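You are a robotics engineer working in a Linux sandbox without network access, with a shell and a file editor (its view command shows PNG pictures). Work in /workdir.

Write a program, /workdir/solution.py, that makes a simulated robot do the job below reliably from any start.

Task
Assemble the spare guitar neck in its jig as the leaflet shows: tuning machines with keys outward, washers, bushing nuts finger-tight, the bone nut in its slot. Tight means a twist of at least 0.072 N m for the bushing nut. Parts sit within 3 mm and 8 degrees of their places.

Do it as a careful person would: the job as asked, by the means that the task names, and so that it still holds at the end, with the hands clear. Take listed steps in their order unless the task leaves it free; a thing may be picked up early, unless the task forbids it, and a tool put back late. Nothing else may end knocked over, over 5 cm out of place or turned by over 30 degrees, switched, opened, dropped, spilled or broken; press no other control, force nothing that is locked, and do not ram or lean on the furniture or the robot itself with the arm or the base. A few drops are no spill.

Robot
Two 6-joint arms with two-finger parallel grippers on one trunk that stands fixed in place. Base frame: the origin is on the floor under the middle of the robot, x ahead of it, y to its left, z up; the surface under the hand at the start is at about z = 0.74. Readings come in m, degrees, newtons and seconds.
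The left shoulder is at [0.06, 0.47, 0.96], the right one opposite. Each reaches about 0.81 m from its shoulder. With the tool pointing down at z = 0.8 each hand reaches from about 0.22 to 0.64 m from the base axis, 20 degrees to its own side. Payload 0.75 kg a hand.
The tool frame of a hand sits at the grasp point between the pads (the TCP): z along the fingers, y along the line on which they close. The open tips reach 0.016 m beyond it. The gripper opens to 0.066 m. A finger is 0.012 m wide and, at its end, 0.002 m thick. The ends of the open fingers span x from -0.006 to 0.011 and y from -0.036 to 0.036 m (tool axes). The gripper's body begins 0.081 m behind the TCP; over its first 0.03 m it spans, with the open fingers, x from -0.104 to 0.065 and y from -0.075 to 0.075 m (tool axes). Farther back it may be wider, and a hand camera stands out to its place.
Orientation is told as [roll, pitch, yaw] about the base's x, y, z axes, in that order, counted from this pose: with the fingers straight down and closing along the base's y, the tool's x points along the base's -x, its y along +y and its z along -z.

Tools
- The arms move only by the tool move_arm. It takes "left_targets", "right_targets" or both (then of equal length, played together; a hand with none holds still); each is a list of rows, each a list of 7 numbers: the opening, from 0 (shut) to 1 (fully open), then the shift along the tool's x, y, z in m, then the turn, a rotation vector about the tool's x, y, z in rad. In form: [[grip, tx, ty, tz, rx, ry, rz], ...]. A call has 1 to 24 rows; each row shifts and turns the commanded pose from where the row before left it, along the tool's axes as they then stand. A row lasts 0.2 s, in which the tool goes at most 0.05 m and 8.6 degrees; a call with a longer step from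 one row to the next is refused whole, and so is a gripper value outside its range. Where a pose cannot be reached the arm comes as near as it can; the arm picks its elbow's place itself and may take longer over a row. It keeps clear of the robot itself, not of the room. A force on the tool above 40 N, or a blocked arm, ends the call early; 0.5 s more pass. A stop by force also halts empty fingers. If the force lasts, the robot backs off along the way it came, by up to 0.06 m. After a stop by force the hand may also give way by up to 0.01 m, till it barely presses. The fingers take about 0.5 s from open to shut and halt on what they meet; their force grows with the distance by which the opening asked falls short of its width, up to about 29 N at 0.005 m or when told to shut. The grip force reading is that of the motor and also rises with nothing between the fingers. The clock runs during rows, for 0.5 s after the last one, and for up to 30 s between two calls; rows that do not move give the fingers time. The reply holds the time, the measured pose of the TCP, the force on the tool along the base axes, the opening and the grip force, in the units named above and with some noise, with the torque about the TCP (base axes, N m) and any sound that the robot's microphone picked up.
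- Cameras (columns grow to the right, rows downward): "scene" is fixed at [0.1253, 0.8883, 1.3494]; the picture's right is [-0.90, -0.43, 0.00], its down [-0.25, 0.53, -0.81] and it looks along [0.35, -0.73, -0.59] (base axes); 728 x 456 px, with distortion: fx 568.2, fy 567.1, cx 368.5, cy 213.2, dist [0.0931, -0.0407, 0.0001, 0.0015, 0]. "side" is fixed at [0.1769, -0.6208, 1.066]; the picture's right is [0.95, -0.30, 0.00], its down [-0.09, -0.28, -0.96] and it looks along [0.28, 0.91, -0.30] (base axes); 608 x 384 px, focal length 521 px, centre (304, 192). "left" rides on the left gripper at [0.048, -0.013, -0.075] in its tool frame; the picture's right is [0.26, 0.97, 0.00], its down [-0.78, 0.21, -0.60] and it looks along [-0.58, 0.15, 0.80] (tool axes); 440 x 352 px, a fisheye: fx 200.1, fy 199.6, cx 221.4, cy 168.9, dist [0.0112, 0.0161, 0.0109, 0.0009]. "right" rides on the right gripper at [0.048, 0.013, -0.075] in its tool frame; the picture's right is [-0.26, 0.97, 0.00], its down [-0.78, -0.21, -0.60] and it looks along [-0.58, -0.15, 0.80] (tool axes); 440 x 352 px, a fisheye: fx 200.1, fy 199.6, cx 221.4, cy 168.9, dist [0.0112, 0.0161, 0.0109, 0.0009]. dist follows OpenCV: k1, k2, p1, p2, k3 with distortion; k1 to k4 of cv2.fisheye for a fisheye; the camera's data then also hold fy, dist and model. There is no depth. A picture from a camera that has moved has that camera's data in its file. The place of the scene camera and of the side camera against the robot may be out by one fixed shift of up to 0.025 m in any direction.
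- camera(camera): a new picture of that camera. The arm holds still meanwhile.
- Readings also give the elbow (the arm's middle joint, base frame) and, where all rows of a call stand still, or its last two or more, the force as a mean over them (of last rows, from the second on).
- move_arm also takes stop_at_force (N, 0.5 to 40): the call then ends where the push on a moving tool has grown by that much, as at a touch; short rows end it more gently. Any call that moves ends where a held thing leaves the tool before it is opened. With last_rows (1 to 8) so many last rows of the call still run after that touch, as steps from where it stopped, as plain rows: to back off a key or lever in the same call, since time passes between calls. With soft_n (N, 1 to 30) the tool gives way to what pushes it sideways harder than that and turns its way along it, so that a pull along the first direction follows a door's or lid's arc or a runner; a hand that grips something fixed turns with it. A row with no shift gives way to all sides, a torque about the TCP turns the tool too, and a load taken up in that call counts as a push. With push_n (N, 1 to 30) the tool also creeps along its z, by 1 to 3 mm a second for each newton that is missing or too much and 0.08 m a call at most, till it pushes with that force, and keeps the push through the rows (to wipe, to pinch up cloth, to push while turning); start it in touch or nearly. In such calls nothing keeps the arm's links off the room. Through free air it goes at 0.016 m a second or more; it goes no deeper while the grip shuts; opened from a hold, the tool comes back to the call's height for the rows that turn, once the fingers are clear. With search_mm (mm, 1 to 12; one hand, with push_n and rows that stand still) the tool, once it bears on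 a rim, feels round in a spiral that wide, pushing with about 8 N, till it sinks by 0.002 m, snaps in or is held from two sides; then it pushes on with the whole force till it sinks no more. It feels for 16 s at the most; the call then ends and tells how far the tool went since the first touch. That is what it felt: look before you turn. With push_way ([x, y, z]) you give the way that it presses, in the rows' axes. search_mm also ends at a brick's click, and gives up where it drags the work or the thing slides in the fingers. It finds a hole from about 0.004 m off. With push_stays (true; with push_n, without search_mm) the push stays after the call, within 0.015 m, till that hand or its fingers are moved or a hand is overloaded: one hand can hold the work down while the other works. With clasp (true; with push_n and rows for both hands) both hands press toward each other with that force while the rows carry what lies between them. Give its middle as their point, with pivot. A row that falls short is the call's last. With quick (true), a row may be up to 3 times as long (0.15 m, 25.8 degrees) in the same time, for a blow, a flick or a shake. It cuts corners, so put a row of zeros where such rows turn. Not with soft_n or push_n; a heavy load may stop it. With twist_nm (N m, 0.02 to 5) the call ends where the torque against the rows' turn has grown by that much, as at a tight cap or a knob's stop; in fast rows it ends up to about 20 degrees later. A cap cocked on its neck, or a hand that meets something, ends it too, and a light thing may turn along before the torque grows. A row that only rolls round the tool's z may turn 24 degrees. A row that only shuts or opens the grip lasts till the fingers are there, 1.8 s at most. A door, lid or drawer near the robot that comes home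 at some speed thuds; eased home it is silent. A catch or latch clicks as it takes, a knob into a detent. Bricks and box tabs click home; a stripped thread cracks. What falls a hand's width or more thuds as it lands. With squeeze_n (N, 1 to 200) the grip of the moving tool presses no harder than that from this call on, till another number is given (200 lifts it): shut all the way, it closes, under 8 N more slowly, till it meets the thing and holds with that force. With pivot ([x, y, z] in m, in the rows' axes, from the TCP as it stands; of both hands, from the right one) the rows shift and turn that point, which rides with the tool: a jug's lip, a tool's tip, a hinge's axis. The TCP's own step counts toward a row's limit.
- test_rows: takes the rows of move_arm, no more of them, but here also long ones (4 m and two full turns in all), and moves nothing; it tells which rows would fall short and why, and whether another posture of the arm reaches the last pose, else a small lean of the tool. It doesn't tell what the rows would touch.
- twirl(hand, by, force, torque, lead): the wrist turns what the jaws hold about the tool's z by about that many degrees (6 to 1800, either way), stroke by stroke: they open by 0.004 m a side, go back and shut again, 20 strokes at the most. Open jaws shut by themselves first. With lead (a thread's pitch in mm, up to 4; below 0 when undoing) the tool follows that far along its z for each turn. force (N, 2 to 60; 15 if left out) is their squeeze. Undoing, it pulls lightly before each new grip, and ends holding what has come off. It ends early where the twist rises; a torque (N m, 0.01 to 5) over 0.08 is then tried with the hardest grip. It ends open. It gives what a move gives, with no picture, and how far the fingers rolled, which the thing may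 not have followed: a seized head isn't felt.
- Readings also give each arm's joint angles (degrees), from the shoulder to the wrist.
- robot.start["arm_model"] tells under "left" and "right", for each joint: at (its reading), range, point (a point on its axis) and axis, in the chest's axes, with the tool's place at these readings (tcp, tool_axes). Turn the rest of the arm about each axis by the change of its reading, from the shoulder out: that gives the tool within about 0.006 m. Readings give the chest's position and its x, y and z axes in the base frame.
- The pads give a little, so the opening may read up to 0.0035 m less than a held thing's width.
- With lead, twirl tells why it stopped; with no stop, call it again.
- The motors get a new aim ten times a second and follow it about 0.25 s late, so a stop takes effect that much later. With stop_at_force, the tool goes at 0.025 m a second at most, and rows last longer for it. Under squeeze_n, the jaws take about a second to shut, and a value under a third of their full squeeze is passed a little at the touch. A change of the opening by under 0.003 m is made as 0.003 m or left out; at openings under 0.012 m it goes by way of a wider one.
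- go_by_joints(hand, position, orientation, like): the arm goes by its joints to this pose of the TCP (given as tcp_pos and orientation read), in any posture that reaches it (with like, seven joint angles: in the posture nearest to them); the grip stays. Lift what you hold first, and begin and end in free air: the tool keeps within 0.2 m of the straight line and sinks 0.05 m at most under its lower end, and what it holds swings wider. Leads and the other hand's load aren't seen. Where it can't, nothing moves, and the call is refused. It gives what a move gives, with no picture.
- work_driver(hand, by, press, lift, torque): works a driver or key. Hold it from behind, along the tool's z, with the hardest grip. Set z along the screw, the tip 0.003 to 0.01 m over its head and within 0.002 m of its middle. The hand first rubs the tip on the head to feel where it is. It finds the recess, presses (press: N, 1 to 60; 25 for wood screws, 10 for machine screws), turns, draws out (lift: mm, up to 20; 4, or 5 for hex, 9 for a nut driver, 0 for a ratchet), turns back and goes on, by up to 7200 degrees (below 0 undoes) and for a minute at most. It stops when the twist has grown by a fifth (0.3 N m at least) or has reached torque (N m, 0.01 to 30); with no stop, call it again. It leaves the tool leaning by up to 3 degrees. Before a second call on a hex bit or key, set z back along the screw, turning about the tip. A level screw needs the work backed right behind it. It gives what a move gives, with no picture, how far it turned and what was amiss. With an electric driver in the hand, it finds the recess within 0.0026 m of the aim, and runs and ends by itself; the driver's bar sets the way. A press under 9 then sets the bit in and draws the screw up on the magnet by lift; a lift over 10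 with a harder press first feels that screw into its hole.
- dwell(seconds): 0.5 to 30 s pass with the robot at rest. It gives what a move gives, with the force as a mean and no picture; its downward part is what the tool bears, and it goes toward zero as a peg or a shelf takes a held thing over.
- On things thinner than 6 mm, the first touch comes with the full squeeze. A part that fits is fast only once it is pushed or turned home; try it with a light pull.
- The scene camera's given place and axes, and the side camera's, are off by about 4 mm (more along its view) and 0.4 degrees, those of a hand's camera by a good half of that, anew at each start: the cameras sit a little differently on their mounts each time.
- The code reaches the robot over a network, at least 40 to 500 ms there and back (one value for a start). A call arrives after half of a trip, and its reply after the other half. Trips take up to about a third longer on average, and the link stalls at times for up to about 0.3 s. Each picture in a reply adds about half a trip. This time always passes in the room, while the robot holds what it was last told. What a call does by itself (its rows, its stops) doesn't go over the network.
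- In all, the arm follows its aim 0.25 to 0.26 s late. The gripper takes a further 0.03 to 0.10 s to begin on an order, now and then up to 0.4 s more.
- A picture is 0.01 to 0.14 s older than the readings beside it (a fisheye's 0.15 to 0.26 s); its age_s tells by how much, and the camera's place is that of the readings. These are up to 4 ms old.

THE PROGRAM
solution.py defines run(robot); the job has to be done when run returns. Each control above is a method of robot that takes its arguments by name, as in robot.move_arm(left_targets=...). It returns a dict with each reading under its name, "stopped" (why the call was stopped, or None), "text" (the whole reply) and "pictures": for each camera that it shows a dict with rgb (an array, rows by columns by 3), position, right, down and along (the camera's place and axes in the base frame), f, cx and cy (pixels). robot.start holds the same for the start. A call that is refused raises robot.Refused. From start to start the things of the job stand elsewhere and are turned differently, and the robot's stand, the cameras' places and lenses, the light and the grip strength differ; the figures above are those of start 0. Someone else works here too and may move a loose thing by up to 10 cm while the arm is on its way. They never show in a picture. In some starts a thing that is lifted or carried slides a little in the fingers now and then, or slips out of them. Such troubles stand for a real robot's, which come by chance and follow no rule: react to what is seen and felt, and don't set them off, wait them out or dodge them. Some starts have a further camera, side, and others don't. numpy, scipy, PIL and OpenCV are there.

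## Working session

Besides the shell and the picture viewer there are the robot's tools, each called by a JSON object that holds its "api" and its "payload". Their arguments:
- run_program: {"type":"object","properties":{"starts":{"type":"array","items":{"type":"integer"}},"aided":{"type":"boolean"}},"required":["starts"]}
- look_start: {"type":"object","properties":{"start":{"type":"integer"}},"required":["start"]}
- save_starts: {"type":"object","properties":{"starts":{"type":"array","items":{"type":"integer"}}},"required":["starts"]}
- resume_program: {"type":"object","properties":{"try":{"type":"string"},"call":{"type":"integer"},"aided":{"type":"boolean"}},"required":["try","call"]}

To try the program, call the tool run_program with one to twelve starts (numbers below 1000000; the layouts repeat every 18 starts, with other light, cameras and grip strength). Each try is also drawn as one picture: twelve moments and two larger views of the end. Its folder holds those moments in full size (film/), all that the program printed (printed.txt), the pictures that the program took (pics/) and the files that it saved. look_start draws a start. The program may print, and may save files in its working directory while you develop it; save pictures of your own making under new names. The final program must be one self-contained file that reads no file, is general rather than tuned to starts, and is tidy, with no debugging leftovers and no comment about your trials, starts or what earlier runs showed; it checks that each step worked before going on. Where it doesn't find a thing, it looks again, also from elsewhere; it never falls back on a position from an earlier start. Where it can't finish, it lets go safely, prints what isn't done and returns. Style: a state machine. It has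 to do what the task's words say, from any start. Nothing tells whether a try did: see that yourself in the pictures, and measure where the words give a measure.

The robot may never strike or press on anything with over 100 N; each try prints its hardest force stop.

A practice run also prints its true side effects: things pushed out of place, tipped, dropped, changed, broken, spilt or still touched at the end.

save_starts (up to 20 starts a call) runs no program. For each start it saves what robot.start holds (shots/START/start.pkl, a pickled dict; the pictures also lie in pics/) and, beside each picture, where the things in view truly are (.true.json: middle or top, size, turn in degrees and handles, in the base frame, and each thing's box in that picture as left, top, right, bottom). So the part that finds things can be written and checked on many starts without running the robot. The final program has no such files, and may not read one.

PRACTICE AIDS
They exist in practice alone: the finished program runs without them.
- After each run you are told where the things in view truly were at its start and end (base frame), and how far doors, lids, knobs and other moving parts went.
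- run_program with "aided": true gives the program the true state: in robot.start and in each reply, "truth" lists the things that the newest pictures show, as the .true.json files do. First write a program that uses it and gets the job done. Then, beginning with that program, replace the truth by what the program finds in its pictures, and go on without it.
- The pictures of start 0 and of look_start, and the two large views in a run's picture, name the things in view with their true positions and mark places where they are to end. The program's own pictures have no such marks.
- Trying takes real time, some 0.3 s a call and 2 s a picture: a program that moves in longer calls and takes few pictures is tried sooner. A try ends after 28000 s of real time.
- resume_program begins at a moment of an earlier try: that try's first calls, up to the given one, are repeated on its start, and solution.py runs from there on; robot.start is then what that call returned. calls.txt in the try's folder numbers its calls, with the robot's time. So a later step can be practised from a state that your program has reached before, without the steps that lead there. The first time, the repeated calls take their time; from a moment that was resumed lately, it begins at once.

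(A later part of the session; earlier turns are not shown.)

```bash
cd /workdir && cat src/f_shop.py src/m_job.py
```

```text
# ---------------------------------------------------------------- the bench: what stands where, and what can be done

TABLE = (-400, 400, -400, 800)
BACK_LEAN, FORE_LEAN = -36, 48
BERTH, DARING = 12.0, 1.5


class Bench:
    """Both arms and everything on the table."""

    def __init__(self, robot):
        self.jig, self.board, self.neck, self.rest = self.bodies = [make_jig(), make_board(), make_neck(), make_rest()]
        self.robot, self.calibration = robot, Calibration(robot.start, self.bodies)
        self.arms = [Arm(robot, side, self.calibration) for side in SIDES]
        self.left, self.right = self.arms
        self.located, self.parts, self.neck_seated = [], [], False
        self.table, self.oriented, self.lost, self.phantoms, self.failures, self.handy = None, [], [], [], [], []
        self.mislaid = set()
        self.random, self.whim = np.random.default_rng(0), 0.0

    def look(self, arm):
        """A picture from an arm's camera, which also tells where that arm truly is."""
        picture = arm.picture()
        picture.fits = self.calibration.absorb_edges(picture, self.located)
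        return picture

    def take(self, arm):
        """Send the other arm out of this one's way."""
        for other in self.arms:
            sign = SIDES[other.side]
            home = self.calibration.base @ shift(300, -380 * sign, 930) @ pointing(20 * sign, 0)
            if other is not arm and norm(other.pose[:3, 3] - home[:3, 3]) > 40:
                other.travel(home)
        return arm

    def supports(self):
        """What a small part may lie on."""
        return [self.jig, self.board, self.rest] + [self.neck] * self.neck_seated

    def nearer_arm(self, point):
        return min(self.arms, key=lambda arm: norm(point - self.calibration.shoulder(arm.side)))

    def known(self, kind):
        return [part for part in self.parts if isinstance(part, kind)]

    def missing(self, kind):
        return kind.COUNT - len(self.known(kind))

    def loose(self, kind):
        return [part for part in self.known(kind) if part.post is None]

    def open_posts(self, kind):
        return [post for post in POSTS if all(part.post != post for part in self.known(kind))]

    def lose(self, part, in_vain=False):
        """Give up what was known of a part, but for the place near which it is to be sought.

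        A place where a hand went in vain is less believed from now on.
        """
        self.parts.remove(part)
        self.lost.append(part)
        self.mislaid.add(type(part))
        self.phantoms += [part] * in_vain

    def mistrust(self, part):
        return sum(other.NAME == part.NAME and norm(other.centre[:2] - part.centre[:2]) < 8 for other in self.phantoms)

    def on_headstock(self, post, height=0.0, yaw=0.0):
        return upright(*carry(self.neck.pose, (*post, HEAD_THICKNESS + height)), yaw)

    def room(self, arm, pose, opening, spared, heights=(0, 10, 30)):
        """Clearance of a hand that comes down to a pose, from everything but the spared things."""
        points, needed = hand_points(arm.side, opening)
        points = np.concatenate([carry(pose, points) + height * Z for height in heights])
        needed, low = np.tile(needed, len(heights)), points[:, 2] < 75
        if not low.any():
            return 10.0
        obstacles = [thing for thing in self.bodies + self.parts if thing not in spared]
        over_table = (points[:, 2] - needed).min() + 3
        return min(clearance(points[low], needed[low], obstacles, points[:, 2].min() + 0.5), over_table)

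    def relief(self, spared, cell=3.0):
        """A function that tells the height of what stands near points; a part that is not found may stand anywhere."""
        def cells(points):
            return np.clip((points[:, :2] - TABLE[::2]) / cell, 0, np.subtract(heights.shape[::-1], 1)).astype(np.int32)

        unknown = Machine if self.missing(Machine) else Nut
        heights = np.full(table_grid(TABLE, cell).shape[1::-1], unknown.HEIGHT, np.float32)
        solids = [carry(thing.pose, np.r_[prism.lower, prism.upper])
                  for thing in self.bodies + self.parts if thing is not spared for prism in thing.solids]
        for corners in sorted(solids, key=lambda corners: corners[:, 2].max()):
            cv2.fillConvexPoly(heights, cv2.convexHull(cells(corners)), float(max(corners[:, 2].max(), unknown.HEIGHT)))
        heights = cv2.dilate(heights, np.ones((9, 9)))
        return lambda points: heights.T[tuple(cells(points).T)]

    def widest(self, arm, part, pose):
        """The opening for fingers that come or go beside a part: a wide one is less apt to brush it."""
        openings = part.OPENING + np.array([8.0, 4.0]) * (not part.PRESS)
        return next((opening for opening in openings if self.room(arm, pose, opening, [part]) > 2), part.OPENING)

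    def merit(self, arm, part, grasp, poses, daring=0.0):
        """How well an arm can hold a part by a grasp in all these poses; below zero where it can't, even if it
        dares to go so much nearer to other things and to stretch a little farther.

        So that the same way is not tried over and over, a pose of the tool counts for less each time that it has
        failed, and after any trouble the bench's whim blurs the merits.
        """
        if not all(arm.reaches(pose @ grasp, 2 * daring) for pose in poses):
            return -10.0
        room = min(self.room(arm, pose @ grasp, part.OPENING, [part]) for pose in poses)
        slack = LONGEST_REACH - max(arm.stretch(pose @ grasp) for pose in poses)
        roll = abs(self.calibration.joints(arm.side, poses[0] @ grasp, exact=False)[5])
        ease = min(slack, 10) / 10 + 1.5 * abs((poses[0] @ grasp)[2, 2]) ** 4 - 0.1 * roll
        failures = sum(np.abs((tool - poses[0] @ grasp) * [25, 25, 25, 1]).max() < 8 for tool in self.failures)
        if room < -daring:
            return room
        return (min(room, 3.0) + daring + ease) * 0.6 ** failures * (1 - self.whim * self.random.random())

    def best_turn(self, arm, part, grasp, pose):
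        """Of the poses that are alike for a part, the best for a grasp, with its merit."""
        poses = [pose @ turn(Z, angle) for angle in part.turns(pose)]
        return max(((self.merit(arm, part, grasp, [pose]), pose) for pose in poses), key=lambda entry: entry[0])

    def ways(self, part, rate, grasps=None):
        """Arms and grasps for a part, the best first, each with the merit that rate gives it."""
        grasps = part.grasps(part.pose) if grasps is None else grasps
        return best_first((rate(arm, grasp), arm, grasp) for arm in self.arms for grasp in grasps)

    def best_way(self, part, ways, pose):
        """Of these ways, the best that also works where the part has this pose."""
        best = (0.0, None, None)
        for merit, arm, grasp in ways:
            if merit > best[0]:
                there = self.best_turn(arm, part, grasp, pose)[0]
                best = max(best, (min(merit, there), arm, grasp), key=lambda way: way[0])
        return best

    def foreseen(self):
        """The bench as it will be with the machines and the neck in the jig, but without the loose parts."""
        later, neck = copy.copy(self), copy.copy(self.neck)
        neck.pose = NECK_SEATED
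        later.bodies = [neck if body is self.neck else body for body in self.bodies]
        later.parts = [Machine(pocket_pose(post)) for post in POSTS]
        return later

    def inside_table(self, points):
        """How far these points lie from the table's edge."""
        return (self.table.levels[2:] - points @ self.table.normals[2:].T).min(-1)

    def free_room(self, part, pose):
        """Clearance of a part that comes down to a pose, from everything else and from the table's edge."""
        corners = np.concatenate([carry(pose, part.corners) + height * Z for height in range(0, 41, 10)])
        others = [thing for thing in self.bodies + self.parts if thing is not part]
        return min(clearance(corners, 2.0, others), self.inside_table(corners).min() / 8)

    def spare_places(self, near):
        """Places on the bare table between the robot and the jig, the nearest to a point first."""
        places = table_grid((-294, -50, -220, 560), 12.0)[:, ::2].reshape(-1, 3)
        places = places[(surface(places, self.bodies) == 0) & (self.inside_table(places) > 15)]
        return places[np.argsort(norm(places[:, :2] - near[:2]))]

    def stopover(self, part, rate):
        """How to take a part and where to put it down, so that it can be taken on well: merit, arm, grasp, pose."""
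        first_ways, last_ways = self.takings(part), self.ways(part, rate, part.grasps(np.eye(4)))
        between = np.mean([self.calibration.shoulder(side) for side in SIDES], 0) + 330 * X
        best = (0.0, None, None, None)
        for count, place in enumerate(self.spare_places(between) if first_ways and last_ways else []):
            for yaw in range(0, 360 // len(part.TURNS), 15):
                pose = upright(*place, yaw)
                room = self.free_room(part, pose)
                if room > best[0]:
                    onward = self.best_way(part, last_ways, pose)[0]
                    if onward > best[0]:
                        merit, arm, grasp = self.best_way(part, first_ways, pose)
                        best = max(best, (min(merit, onward, room), arm, grasp, pose), key=lambda way: way[0])
            if best[0] > 0 and best[0] > min(3.5, first_ways[0][0], last_ways[0][0]) - count / 40:
                break
        merit, arm, grasp, pose = best
        return merit, arm, grasp, self.best_turn(arm, part, grasp, pose)[1] if merit else None

    def resting_poses(self, arm, part, grasp, lean):
        """Roomy poses on the table in which an arm can set a part down with its tool at a lean, the nearest first."""
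        later = self.foreseen()
        others = later.parts + [other for other in self.parts if other is not part]
        for place in self.spare_places(part.centre):
            roomy = min(clearance(place + np.c_[circle(14), np.full(12, height)], 0, later.bodies + later.parts)
                        for height in (2, 25)) > 9 and self.inside_table(place) > 35
            for yaw in sorted(range(-180, 180, 15), key=abs) * bool(roomy):
                tool = pointing(arm.bearing(place) + yaw, lean)
                pose = tool @ inverse(grasp)
                lowest = np.r_[carry(pose, part.corners), carry(tool, TIP_CORNERS)][:, 2].min()
                pose = shift(*(place - carry(pose, part.CENTRE))[:2], -lowest) @ pose
                if (arm.reaches(shift(z=SAFE_HEIGHT) @ pose @ grasp) and self.free_room(part, pose) > 4.5
                        and all(gap(type(part)(pose), other) > BERTH + 6 for other in others)
                        and self.merit(arm, part, grasp, [pose]) > 3.5 * (1 - self.whim)):
                    yield pose

    def pinches(self, part, pose, side, leans):
        """Ways to pinch a part that lies astray, with the tool facing where the part's axis points, or turned aside."""
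        inverted = tilt_of(pose) > 160
        yaws = heading(pose) + np.array(part.TURNS) if inverted else [axis_heading(pose)]
        ways = []
        for yaw, lean in itertools.product(np.add(yaws, side), leans):
            point = carry(pose, part.HANDLE) + 2.5 * pointing(yaw, lean)[:3, 2]
            point[2] = max(point[2], surface(point, self.supports()) + 0.4 + tip_rise(lean))
            grasp = inverse(pose) @ grip_at(point, yaw, lean)
            ways += [(self.merit(arm, part, grasp, [pose, shift(z=40) @ pose]), arm, grasp) for arm in self.arms]
        return best_first(ways)

    def tippings(self, part, pose):
        """Ways to tip a part by nearly a quarter turn: it is taken with the hand leaning back and set down with it
        leaning forward, or the other way round. Each gives the arm, the grasp and the lean at the end."""
        for less in range(0, part.TIPPING_SLACK + 1, 8):
            for side, first, last in ((0, BACK_LEAN + less, FORE_LEAN), (180, FORE_LEAN - less, BACK_LEAN)):
                yield from ((arm, grasp, last) for _, arm, grasp in self.pinches(part, pose, side, [first])[:3])

    def takings(self, part, makeshifts=True):
        """All ways to take a part as it lies, the best first."""
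        if astray(part.pose):
            ways = [way for side in (0, 180) for way in self.pinches(part, part.pose, side, range(-32, 45, 4))]
        else:
            ways = self.ways(part, lambda arm, grasp: self.best_turn(arm, part, grasp, part.pose)[0])
        if makeshifts and max((way[0] for way in ways), default=0) < 4:
            poses = [part.pose, shift(z=40) @ part.pose]
            ways += self.ways(part, lambda arm, grasp: 0.6 * self.merit(arm, part, grasp, poses, DARING),
                              part.makeshifts())
        return best_first(ways)

    def rearrangement(self, part):
        """A move that leaves a part lying better, if there is one: arm, grasp and the pose in which to set it down.

        One that lies astray is tipped. Any other, or one that can't be tipped where it lies, is taken to a roomy place.
        """
        moves = [(arm, grasp, lean_of(part.pose @ grasp)) for _, arm, grasp in self.takings(part)[:4]]
        for arm, grasp, lean in itertools.chain(self.tippings(part, part.pose) if astray(part.pose) else [], moves):
            for pose in self.resting_poses(arm, part, grasp, lean):
                then = part.settled(pose)
                tipped = abs(tilt_of(then) - tilt_of(part.pose)) > 30
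                changed = tipped or norm(carry(then, part.CENTRE) - part.centre) > 25
                if changed and (not astray(then) or all(any(self.tippings(part, nudge(then, [0, 0, 0, 0, 0, yaw])))
                                                        for yaw in (-0.15, 0.15))):
                    return arm, grasp, pose
        return None

    def haven(self, washer):
        """The nearest place, at best on its own level, at which upright fingers could take a flat washer."""
        start, grasp = washer.pose[:3, 3], washer.grasps(np.eye(4))[0]
        places = table_grid((-160, 160, -160, 160), 8.0).reshape(-1, 3) + start
        places[:, 2] = surface(places, self.supports())
        for place in places[np.argsort(norm((places - start) * [1, 1, 4]))]:
            arm = self.nearer_arm(place)
            if (place[2] < start[2] + 1 and arm.stretch(shift(*place) @ grasp) < LONGEST_REACH - 14
                    and np.ptp(surface(place + np.c_[circle(9), np.zeros(12)], self.supports())) < 1
                    and self.free_room(washer, shift(*place + 4 * Z)) > 0
                    and self.best_turn(arm, washer, grasp, shift(*place))[0] > 3.5):
                return place
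        return start

    def slides(self, washer):
        """Straight ways along which a flat washer can slide, each with how much nearer it comes to its haven."""
        others = [thing for thing in self.bodies + self.parts if thing is not washer]
        start, haven = washer.pose[:3, 3], self.haven(washer)
        around = np.c_[circle(14 if haven[2] < start[2] - 3 else 4), np.zeros(12)]

        def room(way):
            return clearance(washer.centre + way + np.c_[circle(8.2, 24), np.zeros(24)], 0, others, start[2] + 1)

        for direction in circle(4, 36):
            for way in np.outer(range(1, 26), np.r_[direction, 0]):
                if room(way) < min(room(0 * way), 0) - 0.3:
                    break
                levels = surface(start + way + around, self.supports())
                left = np.hypot(norm((haven - start - way)[:2]), 4 * np.abs(levels - haven[2]).max())
                yield norm((haven - start) * [1, 1, 4]) - left - 2, way
                if levels.max() < start[2] - 3:
                    break

    def dragging(self, washer):
        """How to drag a flat washer by a fingertip in its hole, if that helps: the arm, the tool's pose and the way."""
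        for _, way in best_first(self.slides(washer))[:40]:
            for lean, yaw, arm in itertools.product((28, 36, 20), (0, 20, -20, 45, -45, 70, -70), self.arms):
                facing = upright(*washer.pose[:3, 3], arm.bearing(washer.centre) + yaw)
                tool = facing @ shift(-0.8) @ corner_grip(0, 0, lean)
                poses = [shift(*way * share) @ tool for share in np.linspace(0, 1, 2 + int(norm(way) / 8))]
                if (all(map(arm.reaches, poses + [shift(z=40) @ tool]))
                        and all(self.room(arm, pose, 0, [washer]) > 0 for pose in poses)):
                    return arm, tool, way
        return None

    def neighbours(self, parts):
        return [other for other in self.parts if other.post is None and other not in parts
                and any(gap(other, part) < 25 for part in parts)]

    def in_the_way(self):
        """Loose parts that crowd an empty pocket, and those that can hardly be taken once the neck is in."""
        later, seats = self.foreseen(), [Machine(pocket_pose(post)) for post in self.open_posts(Machine)[:1]]
        for part in self.parts:
            if part.post is None and any(gap(part, seat) < BERTH for seat in seats):
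                yield part
        for part in self.loose(Nut) + self.loose(Washer):
            then = 3 if part in self.handy else max((way[0] for way in later.takings(part, False)), default=0)
            if then >= 3:
                self.handy.append(part)
            elif max((way[0] for way in self.takings(part)), default=0) > then + 0.5:
                yield part

    def choose(self, parts, posts, rate):
        """The next move for parts of one kind, if any: part, post, arm, grasp and, if it takes two stages, a stopover.

        The parts are shared out among the posts so that as many as possible go straight there.
        """
        rates = [remembered(functools.partial(rate, post)) for post in posts]
        plans = []
        for part in parts:
            taking = remembered(lambda arm, grasp: self.best_turn(arm, part, grasp, part.pose)[0])
            plans.append([(self.ways(part, lambda arm, grasp: giving(arm, grasp) > 0 and min(
                giving(arm, grasp), taking(arm, grasp))) + [(0.0, None, None)])[0] for giving in rates])
        merits = np.array([[plan[0] for plan in row] for row in plans])
        pairs = sorted(zip(*linear_sum_assignment(-np.sqrt(merits))), key=lambda pair: pair[1])
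        for row, column in pairs:
            if merits[row, column] > 2.5:
                return parts[row], posts[column], *plans[row][column][1:], None
        row, column = np.unravel_index(merits.argmax(), merits.shape)
        best = (merits[row, column], parts[row], posts[column], *plans[row][column][1:], None)
        for row in sorted(range(len(parts)), key=lambda row: -parts[row].pose[1, 3]):
            column = dict(pairs).get(row, 0)
            merit, *move = self.stopover(parts[row], rates[column])
            best = max(best, (0.7 * merit, parts[row], posts[column], *move), key=lambda plan: plan[0])
            if best[0] > 2:
                break
        return best[1:] if best[0] > 0 else None


def best_first(ways):
    return sorted((way for way in ways if way[0] > 0), key=lambda way: -way[0])


def gap(first, second):
    """About how far two things lie apart, up to 30 mm."""
    pairs = (first, second), (second, first)
    return 20 + min(clearance(carry(one.pose, one.corners), 20, [other]) for one, other in pairs)


def remembered(rate):
    """The same rating of an arm and a grasp, worked out only once for each."""
    known = {}

    def recall(arm, grasp):
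        key = arm.side, grasp.tobytes()
        if key not in known:
            known[key] = rate(arm, grasp)
        return known[key]

    return recall


# ---------------------------------------------------------------- the state machine

class Job:
    """The leaflet's steps as states. Each does one piece of work, checks it and returns the state that follows.

    A trouble leads through recover and search back to the first state; the states whose work stands pass on at once.
    """

    PATIENCE = 10

    def __init__(self, robot):
        self.bench, self.state = Bench(robot), self.orient
        self.surveys, self.troubles, self.fewest_left = 0, 0, np.inf

    def run(self):
        while self.state is not None:
            try:
                self.state = self.state()
            except (Trouble, self.bench.robot.Refused) as trouble:
                self.state = self.react(trouble)
            if len(self.left_to_do()) < self.fewest_left:
                self.troubles, self.fewest_left = 0, len(self.left_to_do())
            self.bench.whim = min(self.troubles, 4) / 10
            milestone(self)
        for item in self.left_to_do():
            print('Not done:', item)

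    def react(self, trouble):
        print(f'In state {self.state.__name__}: {trouble}')
        debug('TROUBLE', self.state.__name__, repr(trouble))
        self.troubles += 1
        if self.troubles > self.PATIENCE:
            return self.finish if self.troubles < self.PATIENCE + 4 else None
        return self.survey if isinstance(trouble, Missing) else self.recover

    def left_to_do(self):
        bench = self.bench

        def each(kind, words):
            return [f'a {kind.NAME} {words}'] * (kind.COUNT - sum(part.done for part in bench.known(kind)))

        return (each(Machine, 'is not in its pocket') + ['the neck is not in the jig'] * (not bench.neck_seated)
                + each(Washer, 'is not on its post') + each(Nut, 'is not tight') + each(Bone, 'is not in its slot'))

    def orient(self):
        bench = self.bench
        if not bench.oriented:
            locate_jig(bench, self.troubles)
        for arm in bench.arms[::-1]:
            if arm not in bench.oriented:
                orient(bench, arm)
        return self.machines if len(bench.located) == len(bench.bodies) else self.survey

    def survey(self):
        self.surveys += 1
        survey(self.bench, self.surveys - 1)
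        return self.machines

    def machines(self):
        bench = self.bench
        if bench.missing(Machine):
            raise Missing('a tuning machine is not in sight')
        if not bench.neck_seated and rearrange(bench, bench.in_the_way()):
            return self.machines
        if not bench.open_posts(Machine):
            return self.neck
        fit_machine(bench, bench.open_posts(Machine)[0])
        return self.machines

    def neck(self):
        if not self.bench.neck_seated:
            fit_neck(self.bench)
        return self.washers

    def washers(self):
        posts = self.bench.open_posts(Washer)
        if not posts:
            return self.nuts
        fit_washer(self.bench, posts)
        return self.washers

    def nuts(self):
        started = [nut for nut in self.bench.known(Nut) if nut.post is not None and not nut.done]
        if started:
            tighten_nut(self.bench, started[0])
        elif self.bench.open_posts(Nut):
            start_nut(self.bench, self.bench.open_posts(Nut))
        else:
            return self.bone
        return self.nuts

    def bone(self):
        if self.left_to_do():
            fit_bone(self.bench)
        return self.finish

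    def recover(self):
        free_hands(self.bench)
        return self.search

    def search(self):
        while self.bench.lost:
            search_near(self.bench, self.bench.lost.pop())
        return self.orient

    def finish(self):
        free_hands(self.bench)
        self.bench.take(None)
        return None


def free_hands(bench):
    """Let go of whatever the hands hold, without dropping it, and draw them up."""
    for arm in bench.arms:
        arm.send(arm.still(2))
        if arm.load is bench.neck:
            lay_neck(bench)
        elif arm.load is not None:
            set_aside(bench, arm)
        elif arm.aloft(arm.pose)[2, 3] > arm.pose[2, 3] + 1:
            arm.stay()
            arm.set_opening(max(arm.grip * FULL_OPENING, min(arm.opening + 10, FULL_OPENING) * (arm.grip == 0)))
            arm.slide(arm.aloft(arm.pose))


def run(robot):
    Job(robot).run()
```

```bash
cd /workdir && cat src/e_parts.py src/l_finder.py src/k_survey.py
```

```text
# ---------------------------------------------------------------- the small parts and how they are seen

class Outline:
    """Edges by which a bright metal part is recognised; either side of an edge may be the darker one.

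    No point counts for more than cap, so that one strong edge of something else does not pass for the part.
    """

    def __init__(self, *solids, cap=np.inf):
        self.solids, self.cap = solids, cap
        self.points, self.ways, self.radii, self.weights = np.zeros((0, 3)), np.zeros((0, 3)), np.zeros(0), np.zeros(0)

    def _add(self, points, ways, radius, weight):
        self.points, self.ways = np.r_[self.points, points], np.r_[self.ways, ways / norm(ways)[:, None]]
        self.radii, self.weights = np.r_[self.radii, [radius] * len(ways)], np.r_[self.weights, [weight] * len(ways)]
        return self

    def rim(self, corners, height, weight=1.0, each=1):
        """A level polygon, with so many points on each side."""
        corners = np.c_[corners, np.full(len(corners), height)]
        sides = np.repeat(np.roll(corners, -1, 0) - corners, each, 0)
        shares = np.tile((np.arange(each) + 1) / (each + 1), len(corners))[:, None]
        return self._add(np.repeat(corners, each, 0) + shares * sides, sides, 0.0, weight)

    def rod(self, start, end, radius, weight=1.0, count=6):
        points, ways = np.linspace(start, end, count), np.tile(np.subtract(end, start), (count, 1))
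        return self._add(points, ways, radius, weight)._add(points, ways, -radius, weight)

    def box(self, prism, weight=1.0, each=4):
        for start, end in zip(prism.lower, prism.upper):
            self._add(np.linspace(start, end, 5)[1:-1], np.tile(end - start, (3, 1)), 0.0, weight)
        return self.rim(prism.outline, prism.bottom, weight, each).rim(prism.outline, prism.top, weight, each)

    def seen_from(self, eye):
        """Points, directions and weights of the edges that show to an eye, given in the part's own frame."""
        sideways = np.cross(self.ways, eye - self.points)
        points = self.points + self.radii[:, None] * sideways / (norm(sideways)[:, None] + 1e-9)
        distances, shown = norm(points - eye), np.ones(len(points), bool)
        for solid in self.solids:
            entries, exits = solid.crossing(eye, (points - eye) / distances[:, None])
            shown &= np.minimum(exits.min(0), distances) - entries.max(0) < 0.8
        return points[shown], self.ways[shown], self.weights[shown]

    def evidence(self, picture, poses):
        """For poses near the first: the sum of a picture's edges along the outline, the weight seen and that due."""
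        points, ways, weights = self.seen_from(carry(inverse(poses[0]), picture.eye))
        pixels, ahead = picture.project(carry(poses[0], [points, points + 0.1 * ways]))
        shown, sums = picture.shows(pixels), np.zeros(len(poses))
        if shown.any():
            cosine, sine = np.float32((ahead - pixels)[shown].T / (norm(ahead - pixels)[shown] + 1e-9))
            right, both, down = picture.edges(picture.project_all(poses, points[shown])).transpose(2, 0, 1)
            across = np.maximum(right * sine ** 2 - both * (2 * sine * cosine) + down * cosine ** 2, 0)
            lengthwise = np.maximum(right + down - across, 0)
            contrast = np.log((np.sqrt(across) + 0.02) / (np.sqrt(lengthwise) + 0.02))
            sums = np.minimum(contrast, self.cap) @ weights[shown]
        return np.broadcast_arrays(sums, weights[shown].sum(), weights.sum())


class Glint:
    """A polished part that lies on its side mirrors the table and has no clear outline.

    Each of its pieces shows as a busy patch in calm surroundings, with a bright streak along its middle. A piece is a
    rod, given by its ends along the part's x and z and by its radius.
    """

    def __init__(self, *pieces):
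        rods = [(np.linspace(start, end, 5), radius) for start, end, radius in pieces]
        self.patches = np.array([line[:, None] + np.outer((-0.8, 0, 0.8), (line[-1] - line[0])[::-1] * [-1, 1])
                                 * radius / norm(line[-1] - line[0]) for line, radius in rods])
        grid = table_grid((-20, 50, -15, 55), 2.5).reshape(-1, 3)[:, :2]
        apart = norm(grid[:, None] - self.patches.reshape(-1, 2)).min(1)
        self.ring = grid[(apart > 5) & (apart < 7)]

    def evidence(self, picture, poses):
        up = poses[0][2, :3]
        axes = np.array([np.cross(up, Z) * np.sign(up[1]), Z])
        patches, ring = (picture.project_all(poses, points.reshape(-1, 2) @ axes + 1.5 * up)
                         for points in (self.patches, self.ring))
        if not picture.shows(patches[0]).all():
            return np.broadcast_arrays(np.zeros(len(poses)), 0.0, 1.0)
        inside, outside = (np.minimum(np.log(np.sqrt(picture.edges(pixels)[..., ::2].sum(-1)) + 0.03), -1.5)
                           for pixels in (patches, ring[:, picture.shows(ring[0])]))
        light = np.log(picture.read(patches).mean(-1) + 30).reshape(len(poses), -1, 5, 3)
        streak = np.clip(light[..., 1] - light[..., ::2].max(-1), -0.1, 0.3)
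        pieces = inside.reshape(len(poses), -1, 15).mean(2) + 2 * streak.mean(2)
        return np.broadcast_arrays(1.1 * np.tanh((pieces.mean(1) + pieces.min(1)) / 2 - outside.mean(1)), 1.0, 1.0)


def outline_scores(pictures, outline, poses):
    sums, weights, due = np.sum([outline.evidence(picture, poses) for picture in pictures], 0)
    return sums / np.maximum(weights, 0.6 * due / len(pictures))


def fit_outline(pictures, outline, pose, spread, axes=np.eye(4), rounds=7, count=400):
    """The pose at which the outline suits the pictures best, and how well.

    It is sought within about this spread along and about some axes, which are given in the part's frame.
    """
    random = np.random.default_rng(0)
    mean, root = np.zeros(6), np.diag(np.asarray(spread, float))
    for index in range(rounds):
        steps = mean + random.standard_normal((count * (3 if index == 0 else 1), 6)) @ root.T
        steps[0] = mean
        moves = np.tile(np.eye(4), (len(steps), 1, 1))
        moves[:, :3, :3], moves[:, :3, 3] = Rotation.from_rotvec(steps[:, 3:], degrees=True).as_matrix(), steps[:, :3]
        poses = pose @ axes @ moves @ inverse(axes)
        scores = outline_scores(pictures, outline, poses)
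        order = np.argsort(0.01 * ((steps / (np.asarray(spread) + 1e-3)) ** 2).sum(1) - scores)
        elite = steps[order[:12]]
        mean = elite[0] if index < 2 else elite.mean(0)
        root = np.linalg.cholesky(np.cov(elite.T) + 0.12 * root @ root.T + 1e-12 * np.eye(6))
    return poses[order[0]], float(scores[order[0]])


def stadium(half_width, half_length, count=7):
    """Corners of a rectangle whose ends along y are rounded off."""
    angles = np.linspace(0, np.pi, count)
    cap = np.c_[half_width * np.cos(angles), half_length - half_width + half_width * np.sin(angles)]
    return np.r_[cap, -cap]


def grooved(block):
    """The outline of the bone nut: its long edges, its ends and the six grooves for the strings."""
    outline = Outline(block)
    for y, (height, weight) in itertools.product((-2.5, 2.5), ((block.top, 0.5), (0, 0.25))):
        outline.rod((-15.7, y, height), (15.7, y, height), 0, weight, 10)
    for x, radius in [(-21, 0), (21, 0)] + [(x, 0.5) for x in 7.05 * np.arange(-2.5, 3)]:
        outline.rod((x, -1.5, block.top), (x, 1.5, block.top), radius, 0.35, 3)
    return outline


def grip_at(point, yaw, lean):
    """The tool with the middle of its fingertips at a point."""
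    return shift(*point) @ pointing(yaw, lean) @ shift(*-TIP)


def tip_rise(lean):
    """How far the middle of a leaning fingertip lies above its lower corner."""
    return (TIP_X[1] - TIP_X[0]) / 2 * abs(np.sin(np.radians(lean)))


def lean_of(tool):
    """How far a tool whose fingers close level leans forward."""
    return np.degrees(np.arctan2(-tool[2, 0], -tool[2, 2]))


def corner_grip(height, rise, lean):
    """The tool with its fingertips' lower corner at a height, and their edge at most rise higher on the part's axis."""
    half, angle = (TIP_X[1] - TIP_X[0]) / 2, np.radians(lean)
    ahead = max(half * np.cos(angle) - rise / max(abs(np.tan(angle)), 1e-6), 0.0)
    return grip_at((np.sign(lean) * ahead, 0, height + tip_rise(lean)), 0, lean)


def laid(rotation, centre, height):
    """A posture: a part so turned, with its centre at a height over the origin."""
    return shift(z=height) @ rotation @ shift(*-np.array(centre))


class Part(Body):
    """A small part. Its origin lies in the middle of its underside; TURNS about z leave it as it was.

    It is sought in POSTURES, on the parts board also in those ON_BOARD, and later also in those it may have FALLEN
    into; each comes with the yaws to try. It counts as seen where its OUTLINE scores SURE and its swatch lies within
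    SHADES of the table's brightness. In the hand it shows its CLOSE_UP.

    The fingers come down at OPENING, within AIM of their place and PRESS beyond it, and read GRIP once they hold it.
    It may DROOP so far if it slides in them. If it lies astray, it is pinched at its HANDLE and tipped, to within
    TIPPING_SLACK of upright.
    """

    COUNT, TURNS, AIM, PRESS, SWIVEL, SURE, DROOP, TIPPING_SLACK = 6, (0,), 0.8, 0.0, 18.0, 0.8, 0.0, 0
    POSTURES, ON_BOARD, FALLEN = [(np.eye(4), range(1))], [], []
    moves = 0

    def __init__(self, pose):
        super().__init__([], self.SOLIDS)
        self.pose, self.score, self.post, self.done = pose, 0.0, None, False

    @property
    def centre(self):
        return carry(self.pose, self.CENTRE)

    @property
    def outline(self):
        return self.LYING if lying(self.pose) else self.OUTLINE

    def level_axes(self):
        """The world's axes at the part's centre, in its own frame."""
        return inverse(self.pose) @ shift(*self.centre)

    def doubt(self):
        """Spread of a lying part's pose, in mm and degrees along and about the world's axes."""
        return np.array([0.8, 0.8, 0.3, 0, 0, 1.0])

    def turns(self, pose):
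        return self.TURNS

    def grip(self, grasp):
        return self.GRIP

    def makeshifts(self):
        """Grasps that will do only for moving it."""
        return []

    def swatch(self):
        return carry(self.pose, self.SWATCH)

    def settled(self, pose):
        """The pose into which the part falls when it is let go in this one, just over the table."""
        postures = [posture @ turn(Z, angle) for posture, _ in self.POSTURES + self.FALLEN for angle in self.TURNS]
        posture = max(postures, key=lambda posture: posture[2, :3] @ pose[2, :3])
        return upright(*carry(pose, self.CENTRE)[:2], 0, heading(pose @ inverse(posture))) @ posture


def astray(pose):
    return tilt_of(pose) > 55


def lying(pose):
    return 55 < tilt_of(pose) < 125


def axis_heading(pose):
    return np.degrees(np.arctan2(pose[1, 2], pose[0, 2]))


class Machine(Part):
    """A tuning machine; its key points along x."""

    NAME, GRIP, OPENING, AIM, HEIGHT = 'tuning machine', (16.5, 21.0), 30.0, 1.2, 41.5
    CENTRE, HANDLE, POST_GRIP, DROOP, TIPPING_SLACK = (0, 0, 5.4), (0, 0, 26), (2.5, 8.5), 22.0, 24
    SOLIDS = [Prism(rectangle(-10, 10, -10, 10), 0, 11), Prism(circle(4, 8), 11, HEIGHT),
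              Prism(rectangle(10, 24, -2.5, 2.5), 4, 10), Prism(stadium(7.8, 11.3, 4) + (31, 0), 4, 10)]
    HOUSING, KEY = rectangle(-9.25, 9.25, -9.25, 9.25), stadium(7.2, 11, 9) + (31.1, 0)
    OUTLINE = (Outline(Prism(HOUSING, 0, 10.8), Prism(KEY, 5, 9.1), Prism(circle(3.8), 10.8, 14.5),
                       Prism(circle(2.4), 10.8, HEIGHT)).rim(HOUSING, 10.8, each=6).rim(KEY, 9.1).rim(KEY, 5)
               .rod((12, 0, 7.4), (21, 0, 7.4), 1.85, 0.6, 4).rod((0, 0, 19), (0, 0, 37), 2.5, 0.6))
    CLOSE_UP = (copy.copy(OUTLINE).rim(circle(4.3), 10.8).rod((0, 0, 11.5), (0, 0, 14), 4.2, 1, 3)
                .rim(circle(2, 8), 41.2))
    LYING = Glint(((-8, 5.4), (8, 5.4), 5.4), ((0, 14), (0, 40), 3), ((12, 7), (36, 7), 2.8))
    SURE, SWATCH, SHADES = 0.66, [(31, y, 8) for y in (-5, 0, 5)], (-0.8, 1)
    POSTURES = [(np.eye(4), range(0, 360, 6))]
    FALLEN = [(laid(turn(Y, -2.5) @ turn(X, roll), (0, 0, 5.4), 9.8), range(0, 360, 6)) for roll in (90, -90)]

    def grip(self, grasp):
        return self.POST_GRIP if carry(grasp, TIP)[2] > 15 else self.GRIP

    def grasps(self, pose):
        return [grip_at((0, 0, 5.4 + tip_rise(lean)), yaw, lean) for yaw in (0, 180) for lean in range(-32, 41, 4)]

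    def makeshifts(self):
        """By its post."""
        return [grip_at((0, 0, 22), yaw, lean) for yaw in range(0, 360, 30) for lean in range(-24, 37, 12)
                if not astray(self.pose)]


class Washer(Part):
    NAME, GRIP, OPENING, PRESS = 'washer', (12.5, 16.5), 21.0, 2.0
    THICKNESS, CENTRE, TURNS = 1.8, (0, 0, 0.9), range(0, 360, 24)
    SOLIDS = [Prism(circle(8.2), 0, THICKNESS)]
    OUTLINE = CLOSE_UP = LYING = Outline().rim(circle(7.9, 24), THICKNESS).rim(circle(4.6, 16), THICKNESS)
    SWATCH, SHADES = np.c_[circle(6.2, 8), np.full(8, THICKNESS)], (-0.95, 1)
    ON_BOARD = [(shift(z=PEG_SHOULDER - BOARD_TOP), range(1)), (laid(turn(Y, 35), CENTRE, 5.3), range(0, 360, 30))]

    def doubt(self):
        return np.array([0.8, 0.8, 0.6, 3, 3, 3] if tilt_of(self.pose) > 10 else [0.8, 0.8, 0, 0, 0, 0])

    def turns(self, pose):
        """A leaning washer, which slopes down along its x, is taken only by its level diameter."""
        return (0,) if tilt_of(pose) > 10 else self.TURNS

    def grasps(self, pose):
        """Only upright fingers, set down on the surface, catch the rim of a washer that lies flat."""
        on_peg = abs(pose[2, 3] - PEG_SHOULDER) < 2
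        leans = range(12, 45, 4) if tilt_of(pose) > 10 else range(0, 29 if on_peg else 1, 4)
        return [corner_grip(0.0, 0.6, lean) for lean in leans]


class Nut(Part):
    """A bushing nut, standing on its stem; two flats of its head face along y."""

    NAME, GRIP, STEM_GRIP, OPENING = 'bushing nut', (8.5, 13.2), (6.5, 8.5), 18.0
    WIDTH, HEIGHT, STEM, TURNS = 10.4, 12.0, 7.0, range(0, 360, 60)
    CENTRE = HANDLE = (0, 0, 9.75)
    SOLIDS = [Prism(circle(6.5, 6), 0, HEIGHT)]
    OUTLINE = (Outline(Prism(circle(5.95, 6), 7.5, HEIGHT), Prism(circle(3.85, 14), 0, 7.5))
               .rim(circle(5.95, 6), HEIGHT, each=4).rim(circle(3.05, 14), HEIGHT, 2)
               .rim(circle(6.2, 6), 7.5, 0.3, each=4).rim(circle(3.9, 14), 0, 0.7).rim(circle(3.05, 14), 0)
               .rod((0, 0, 1), (0, 0, 6), 3.9, 0.5, 4))
    CLOSE_UP = OUTLINE
    ON_POST = Outline(Prism(circle(2.5), 0, 22)).rim(circle(5.95, 6), HEIGHT, each=4).rim(circle(3.05, 14), HEIGHT)
    LYING, SHADES = Glint(((0, 1), (0, 6), 3.9), ((0, 8), (0, 11), 5.4)), (-4, -0.55)
    POSTURES = [(np.eye(4), range(0, 60, 15)), (laid(turn(X, 180), CENTRE, 2.25), range(0, 60, 15))]
    FALLEN = [(laid(turn(Y, 90) @ turn(Z, 90), CENTRE, WIDTH / 2), range(0, 360, 15))]
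    strokes = 0

    def doubt(self):
        return np.array([0.8, 0.8, 0, 0, 0, 5.0])

    def swatch(self):
        """The mouth of its bore, if that faces up."""
        mouths = carry(self.pose, [(0, 0, 0), (0, 0, self.HEIGHT)])
        return mouths[mouths[:, 2] > mouths[:, 2].min() + 9]

    def grip(self, grasp):
        return self.STEM_GRIP if carry(grasp, TIP)[2] < 5 and grasp[2, 2] > 0 else self.GRIP

    def grasps(self, pose):
        return [corner_grip(self.STEM - 1, 1.0, lean) for lean in range(0, 41, 4)]

    def makeshifts(self):
        """By the fingertips' corners: from any side if it stands, and lengthwise or crosswise if it lies."""
        yaws, height = range(0, 360, 10), 2.2 if astray(self.pose) else 0.7
        if lying(self.pose):
            yaws, height = np.add.outer(range(0, 360, 90), (-15, 0, 15)).ravel() + axis_heading(self.pose), -2
        middle = inverse(self.pose) @ shift(*carry(self.pose, (0, 0, 6.5)))
        return [middle @ turn(Z, yaw) @ shift(max(lean - 20, 0) / 13) @ corner_grip(height, 0, lean)
                for yaw in yaws for lean in range(-32, 41, 4)]


class Bone(Part):
    """The bone nut; it is longest along x."""

    NAME, COUNT, GRIP, OPENING, SWIVEL, HEIGHT = 'bone nut', 1, (38.0, 44.0), 52.0, 0.0, 9.3
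    CENTRE = HANDLE = (0, 0, HEIGHT / 2)
    SOLIDS = [Prism(rectangle(-21, 21, -2.5, 2.5), 0, HEIGHT)]
    OUTLINE = CLOSE_UP = grooved(*SOLIDS)
    LYING = Outline(*SOLIDS, cap=1.5).box(*SOLIDS, each=6)
    SWATCH, SHADES = [(x, 0, 8) for x in (-14, 0, 14)], (-0.5, 1)
    POSTURES, ON_BOARD = [], [(shift(z=PEDESTAL - BOARD_TOP), range(-90, 90, 6))]
    FALLEN = [(np.eye(4), range(-90, 90, 6)), (laid(turn(X, 90), CENTRE, 2.5), range(-90, 90, 6))]

    def grasps(self, pose):
        """By its ends, above what goes into the slot."""
        return [turn(Z, yaw) @ corner_grip(5.0, 0.8, lean) for yaw in (90, -90) for lean in range(0, 41, 4)]


KINDS = (Machine, Bone, Washer, Nut)


# ---------------------------------------------------------------- finding the small parts

WORK_AREA = (-300, 230, -270, 660)


def views_of(bench, pictures, point, count=3):
    """The pictures that show a place best, with nothing in the way."""
    around = point + np.c_[circle(7, 4), np.zeros(4)]
    views = []
    for picture in pictures:
        quality, rays = picture.view_of(around).min(), around - picture.eye
        if quality > 0.02 and (trace(bench.located, picture.eye, rays / norm(rays)[:, None])[2] > norm(rays) - 6).all():
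            views.append((quality, picture))
    views.sort(key=lambda view: -view[0])
    return [picture for quality, picture in views[:count] if quality > 0.15 * views[0][0]]


def cluttered_tiles(bench, pictures, area):
    """Groups of places at which the pictures agree that something small lies on the table or on the kit."""
    grid = table_grid(area, 1.5)
    grid[..., 2] = surface(grid, bench.supports())
    sums, weights = 0.0, 1e-6
    for picture in pictures:
        weight = cv2.erode(picture.view_of(grid + 8 * Z), np.ones((7, 7)))
        clutter = cv2.remap(picture.clutter(), picture.project(grid + 8 * Z).astype(np.float32), None, cv2.INTER_LINEAR)
        sums, weights = sums + weight * np.log(clutter + 0.01), weights + weight
    cluttered = (weights > 0.03) & (np.exp(sums / weights) > 0.037) & (grid[..., 2] < 50)
    cluttered[cluttered] = bench.inside_table(grid[cluttered]) > 6
    for part in bench.parts:
        local = carry(inverse(part.pose), grid[cluttered] + 4 * Z)
        cluttered[cluttered] = np.min([prism.distance(local) for prism in part.solids], 0) > 4
    for row, column in itertools.product(*(range(0, size, 10) for size in cluttered.shape)):
        tile = np.s_[row:row + 10, column:column + 10]
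        if cluttered[tile].sum() > 5:
            yield grid[tile][cluttered[tile]]


def shaded_right(views, part):
    swatch = part.swatch()
    shades = np.concatenate([view.balance(view.read(view.project(swatch)))[view.shows(view.project(swatch))]
                             for view in views if len(swatch)] + [np.zeros((0, 3))])
    return len(shades) == 0 or part.SHADES[0] < (shades - COLOURS['table']).mean() < part.SHADES[1]


def recognise(bench, views, kind, places, fallen):
    """For each posture of a kind, the part that suits the views best at or near one of these places.

    A part that stands on its head looks much like an upright one and is rarer, so it scores less.
    """
    places = places[np.argsort(norm(places - places.mean(0)))]
    on_board = bool(surface(places[0], [bench.board]))
    for posture, yaws in kind.POSTURES + kind.ON_BOARD * on_board + kind.FALLEN * fallen:
        part, best = kind(posture), -1.0
        for yaw in yaws:
            poses = np.tile(turn(Z, yaw) @ posture, (len(places), 1, 1))
            poses[:, :3, 3] += places
            scores = outline_scores(views[:2] if len(yaws) > 20 else views, part.outline, poses)
            if scores.max() > best:
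                part.pose, best = poses[scores.argmax()], scores.max()
        if best > 0.55 * kind.SURE:
            spread = (0.8, 0.8, 0, 0, 0, (len(yaws) > 1) * yaws.step / 2)
            part.pose, part.score = fit_outline(views, part.outline, part.pose, spread, part.level_axes(), 5, 60)
            part.score -= 0.11 * (tilt_of(posture) > 160)
            if shaded_right(views, part):
                yield part


def is_new(bench, part):
    """Whether a part has its place to itself."""
    screws = [carry(body.pose, (*screw, 0)) for body in bench.bodies for screw in body.screws]
    taken = [other.centre for other in bench.parts] + screws
    return (norm((np.array(taken) - part.centre)[:, :2]).min() > 8
            and clearance(carry(part.pose, part.OUTLINE.points), 0, bench.parts + bench.bodies) > -0.8)


def find_parts(bench, pictures, fallen, area=WORK_AREA, credit=np.inf):
    """Add the missing parts that the pictures show to the bench; the large ones first, then the plainest.

    The kinds named as fallen are also sought on their sides.
    """
    kinds, found = [kind for kind in KINDS if bench.missing(kind)], []
    for places in cluttered_tiles(bench, pictures, area):
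        views = views_of(bench, pictures, places.mean(0) + 8 * Z)
        if views:
            found += [part for kind in kinds for part in recognise(bench, views, kind, places, kind in fallen)]
    found.sort(key=lambda part: (not isinstance(part, Machine), 0.3 * bench.mistrust(part) - part.score))
    for part in found:
        believed = part.score > part.SURE and bench.mistrust(part) < credit
        if believed and bench.missing(type(part)) and is_new(bench, part):
            bench.parts.append(part)
            debug('found', part.NAME, part.pose[:3, 3], round(tilt_of(part.pose)), round(100 * part.score))


# ---------------------------------------------------------------- getting to know the bench

ALL_ROUND = np.arange(-180, 180, 4)


def lattice(xs, ys):
    """Points on the table in rows that go back and forth."""
    return [np.array([x, y, 0.0]) for index, y in enumerate(ys) for x in xs[::1 if index % 2 else -1]]


def locate_jig(bench, count):
    """Make the jig, as all cameras together see it, the origin of the world; each time with the hands elsewhere."""
    views = bench.robot.start['pictures']
    for arm in bench.arms:
        arm.anchor(arm.command)
        if count:
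            aside = -SIDES[arm.side] * (240 + 100 * np.sin(2.4 * count))
            arm.travel(bench.calibration.base @ shift(320, aside, 1050) @ pointing(0, 15))
    if count:
        views = {name: bench.robot.camera(camera=name)['pictures'][name] for name in views}
    pictures = [Picture(view) for view in views.values()]
    for picture in pictures:
        picture.pose = shift(z=-TABLE_HEIGHT) @ picture.pose
    score, pose = search_body(pictures, bench.jig, 0.0, (100, 900, -500, 700), ALL_ROUND)
    debug('jig', round(100 * score), pose[:2, 3], heading(pose))
    if score < 0.42:
        raise Trouble('the jig is not in sight')
    bench.calibration.set_origin(shift(z=TABLE_HEIGHT) @ pose)
    bench.located = [bench.jig]


def orient(bench, arm):
    """Find the jig's plate in an arm's camera, and so where that arm stands; then look at it from other sides."""
    calibration, points = bench.calibration, np.array([(x, y, 15.0) for x in (-40, 40) for y in (-60, 150)])
    before = copy.deepcopy((calibration.errors, calibration.covariance))
    for distance, yaw in ((270, 0), (320, arm.bearing((0, 0))), (230, -arm.bearing((0, 0)) / 3)):
        calibration.errors, calibration.covariance = copy.deepcopy(before)
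        if bench.take(arm).watch((-10, 20, 0), distance, yaw, 20.0):
            narrow = arm.picture()
            arm.set_opening(FULL_OPENING)
            picture = arm.picture()
            pose = search_body([picture], bench.jig, 0.0, (-200, 200, -250, 750), np.arange(-12, 13, 4))[1]
            calibration.absorb_points(picture, points, picture.project(carry(pose, points)), 4.0)
            fitting, due = calibration.absorb_edges(picture, [bench.jig]).get(bench.jig, (0, 1))
            debug('orient', arm.side, pose[:2, 3], heading(pose), fitting, due)
            if fitting > max(40, 0.55 * due):
                break
    else:
        raise Trouble(f'the {arm.side} hand does not find the jig')
    pictures = [narrow, picture]
    for yaw in (1, 1.9):
        if arm.watch((-20, -10 * SIDES[arm.side], 0), 190, yaw * arm.bearing((0, 0))):
            pictures.append(bench.look(arm))
    if not calibration.absorb_fingers(arm.side, pictures):
        raise Trouble(f'the {arm.side} camera does not show its fingers')
    bench.oriented.append(arm)
    debug('fingers', calibration.errors[arm.side][18:21])


def look_over(bench, points, yaw=0.0, distance=200.0):
    """Pictures of these points, each from the arm that is nearer."""
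    pictures = []
    for arm in sorted(bench.arms, key=lambda arm: norm(arm.pose[:2, 3])):
        for point in points:
            if bench.nearer_arm(point) is arm and arm.vantage(point, distance, yaw) is not None:
                bench.take(arm).watch(point, distance, yaw)
                pictures.append(bench.look(arm))
    return pictures


def locate_body(bench, pictures, body, levels, yaws, spread):
    """Find a body that lies at one of these levels."""
    score, pose = max((search_body(pictures, body, level, TABLE, yaws, bench.located * (len(levels) == 1))
                       for level in levels), key=lambda entry: entry[0])
    debug('body', round(100 * score), pose[:3, 3], heading(pose))
    if score < 0.45:
        raise Trouble(f'the {"neck" if body is bench.neck else "parts board"} is not in sight')
    body.pose = pose
    bench.calibration.loosen(body, spread)
    bench.located.append(body)


def locate_bodies(bench, pictures):
    """Find the neck, at first on its rest, and the parts board; they then sharpen the pictures' poses."""
    flat = (4, 4, 0.01, 0.01, 0.01, 0.7)
    if bench.neck not in bench.located and bench.rest in bench.located:
        locate_body(bench, pictures, bench.neck, range(0, 61, 15), ALL_ROUND, (4, 4, 8, 2, 4, 1))
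    if bench.neck not in bench.located:
        locate_body(bench, pictures, bench.neck, [REST_TOP], ALL_ROUND, flat)
    if bench.board not in bench.located:
        locate_body(bench, pictures, bench.board, [0.0], ALL_ROUND / 2, flat)
    for picture in pictures:
        if bench.rest not in bench.located:
            bench.rest.pose = shift(z=-REST_TOP) @ bench.neck.pose
        bench.calibration.absorb_edges(picture, bench.bodies)
    bench.located = list(bench.bodies)
    debug('bodies', bench.neck.pose[:3, 3], heading(bench.neck.pose), bench.board.pose[:3, 3], heading(bench.board.pose))


def locate_table(bench, pictures):
    """Outline the part of the table that the pictures show."""
    grid = table_grid(TABLE, 2.0)
    pale = cv2.morphologyEx(np.uint8(likeness_map(pictures, grid, 'table') > 0.85), cv2.MORPH_OPEN, np.ones((9, 9)))
    if pale.sum() < 5000:
        raise Trouble('the table is not in sight')
    bench.table = Prism(cv2.convexHull(grid[pale > 0][:, :2].astype(np.float32))[:, 0], -1, 0)
    debug('table', bench.table.outline.min(0), bench.table.outline.max(0))


def survey(bench, count):
    """Look over the whole table, each time from other places, for whatever is not yet located."""
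    swerve = np.array([np.sin(2.4 * count), np.sin(1.7 * count), 0])
    columns = (-160, -55, 55, 160)[:3 + min(count, 1)]
    points = [point + (25, 55, 0) * swerve for point in lattice(columns, range(-200, 561, 126))]
    pictures = look_over(bench, points, 35 * swerve[0])
    if bench.table is None:
        locate_table(bench, pictures)
    if len(bench.located) < len(bench.bodies):
        locate_bodies(bench, pictures)
    find_parts(bench, pictures, KINDS if count > 2 else bench.mislaid)


def search_near(bench, part):
    """Look for a lost part where it was last, then round about. A washer may have come down round a post."""
    centre, pictures, before = part.centre * [1, 1, 0], [], bench.missing(type(part))
    posts = [post for post in bench.open_posts(Washer) * (bench.neck_seated and isinstance(part, Washer))
             if norm(bench.on_headstock(post)[:2, 3] - centre[:2]) < 20]
    for radius, count, reach in ((25, 2, 70), (95, 6, 160)):
        if 0 < before == bench.missing(type(part)):
            pictures += look_over(bench, centre + np.c_[circle(radius, count), np.zeros(count)])
            if pictures and any(check_washer(bench, pictures, part, post) for post in posts):
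                bench.parts.append(part)
            else:
                find_parts(bench, pictures, [type(part)], np.add.outer(centre[:2], (-reach, reach)).ravel(), 2)
```

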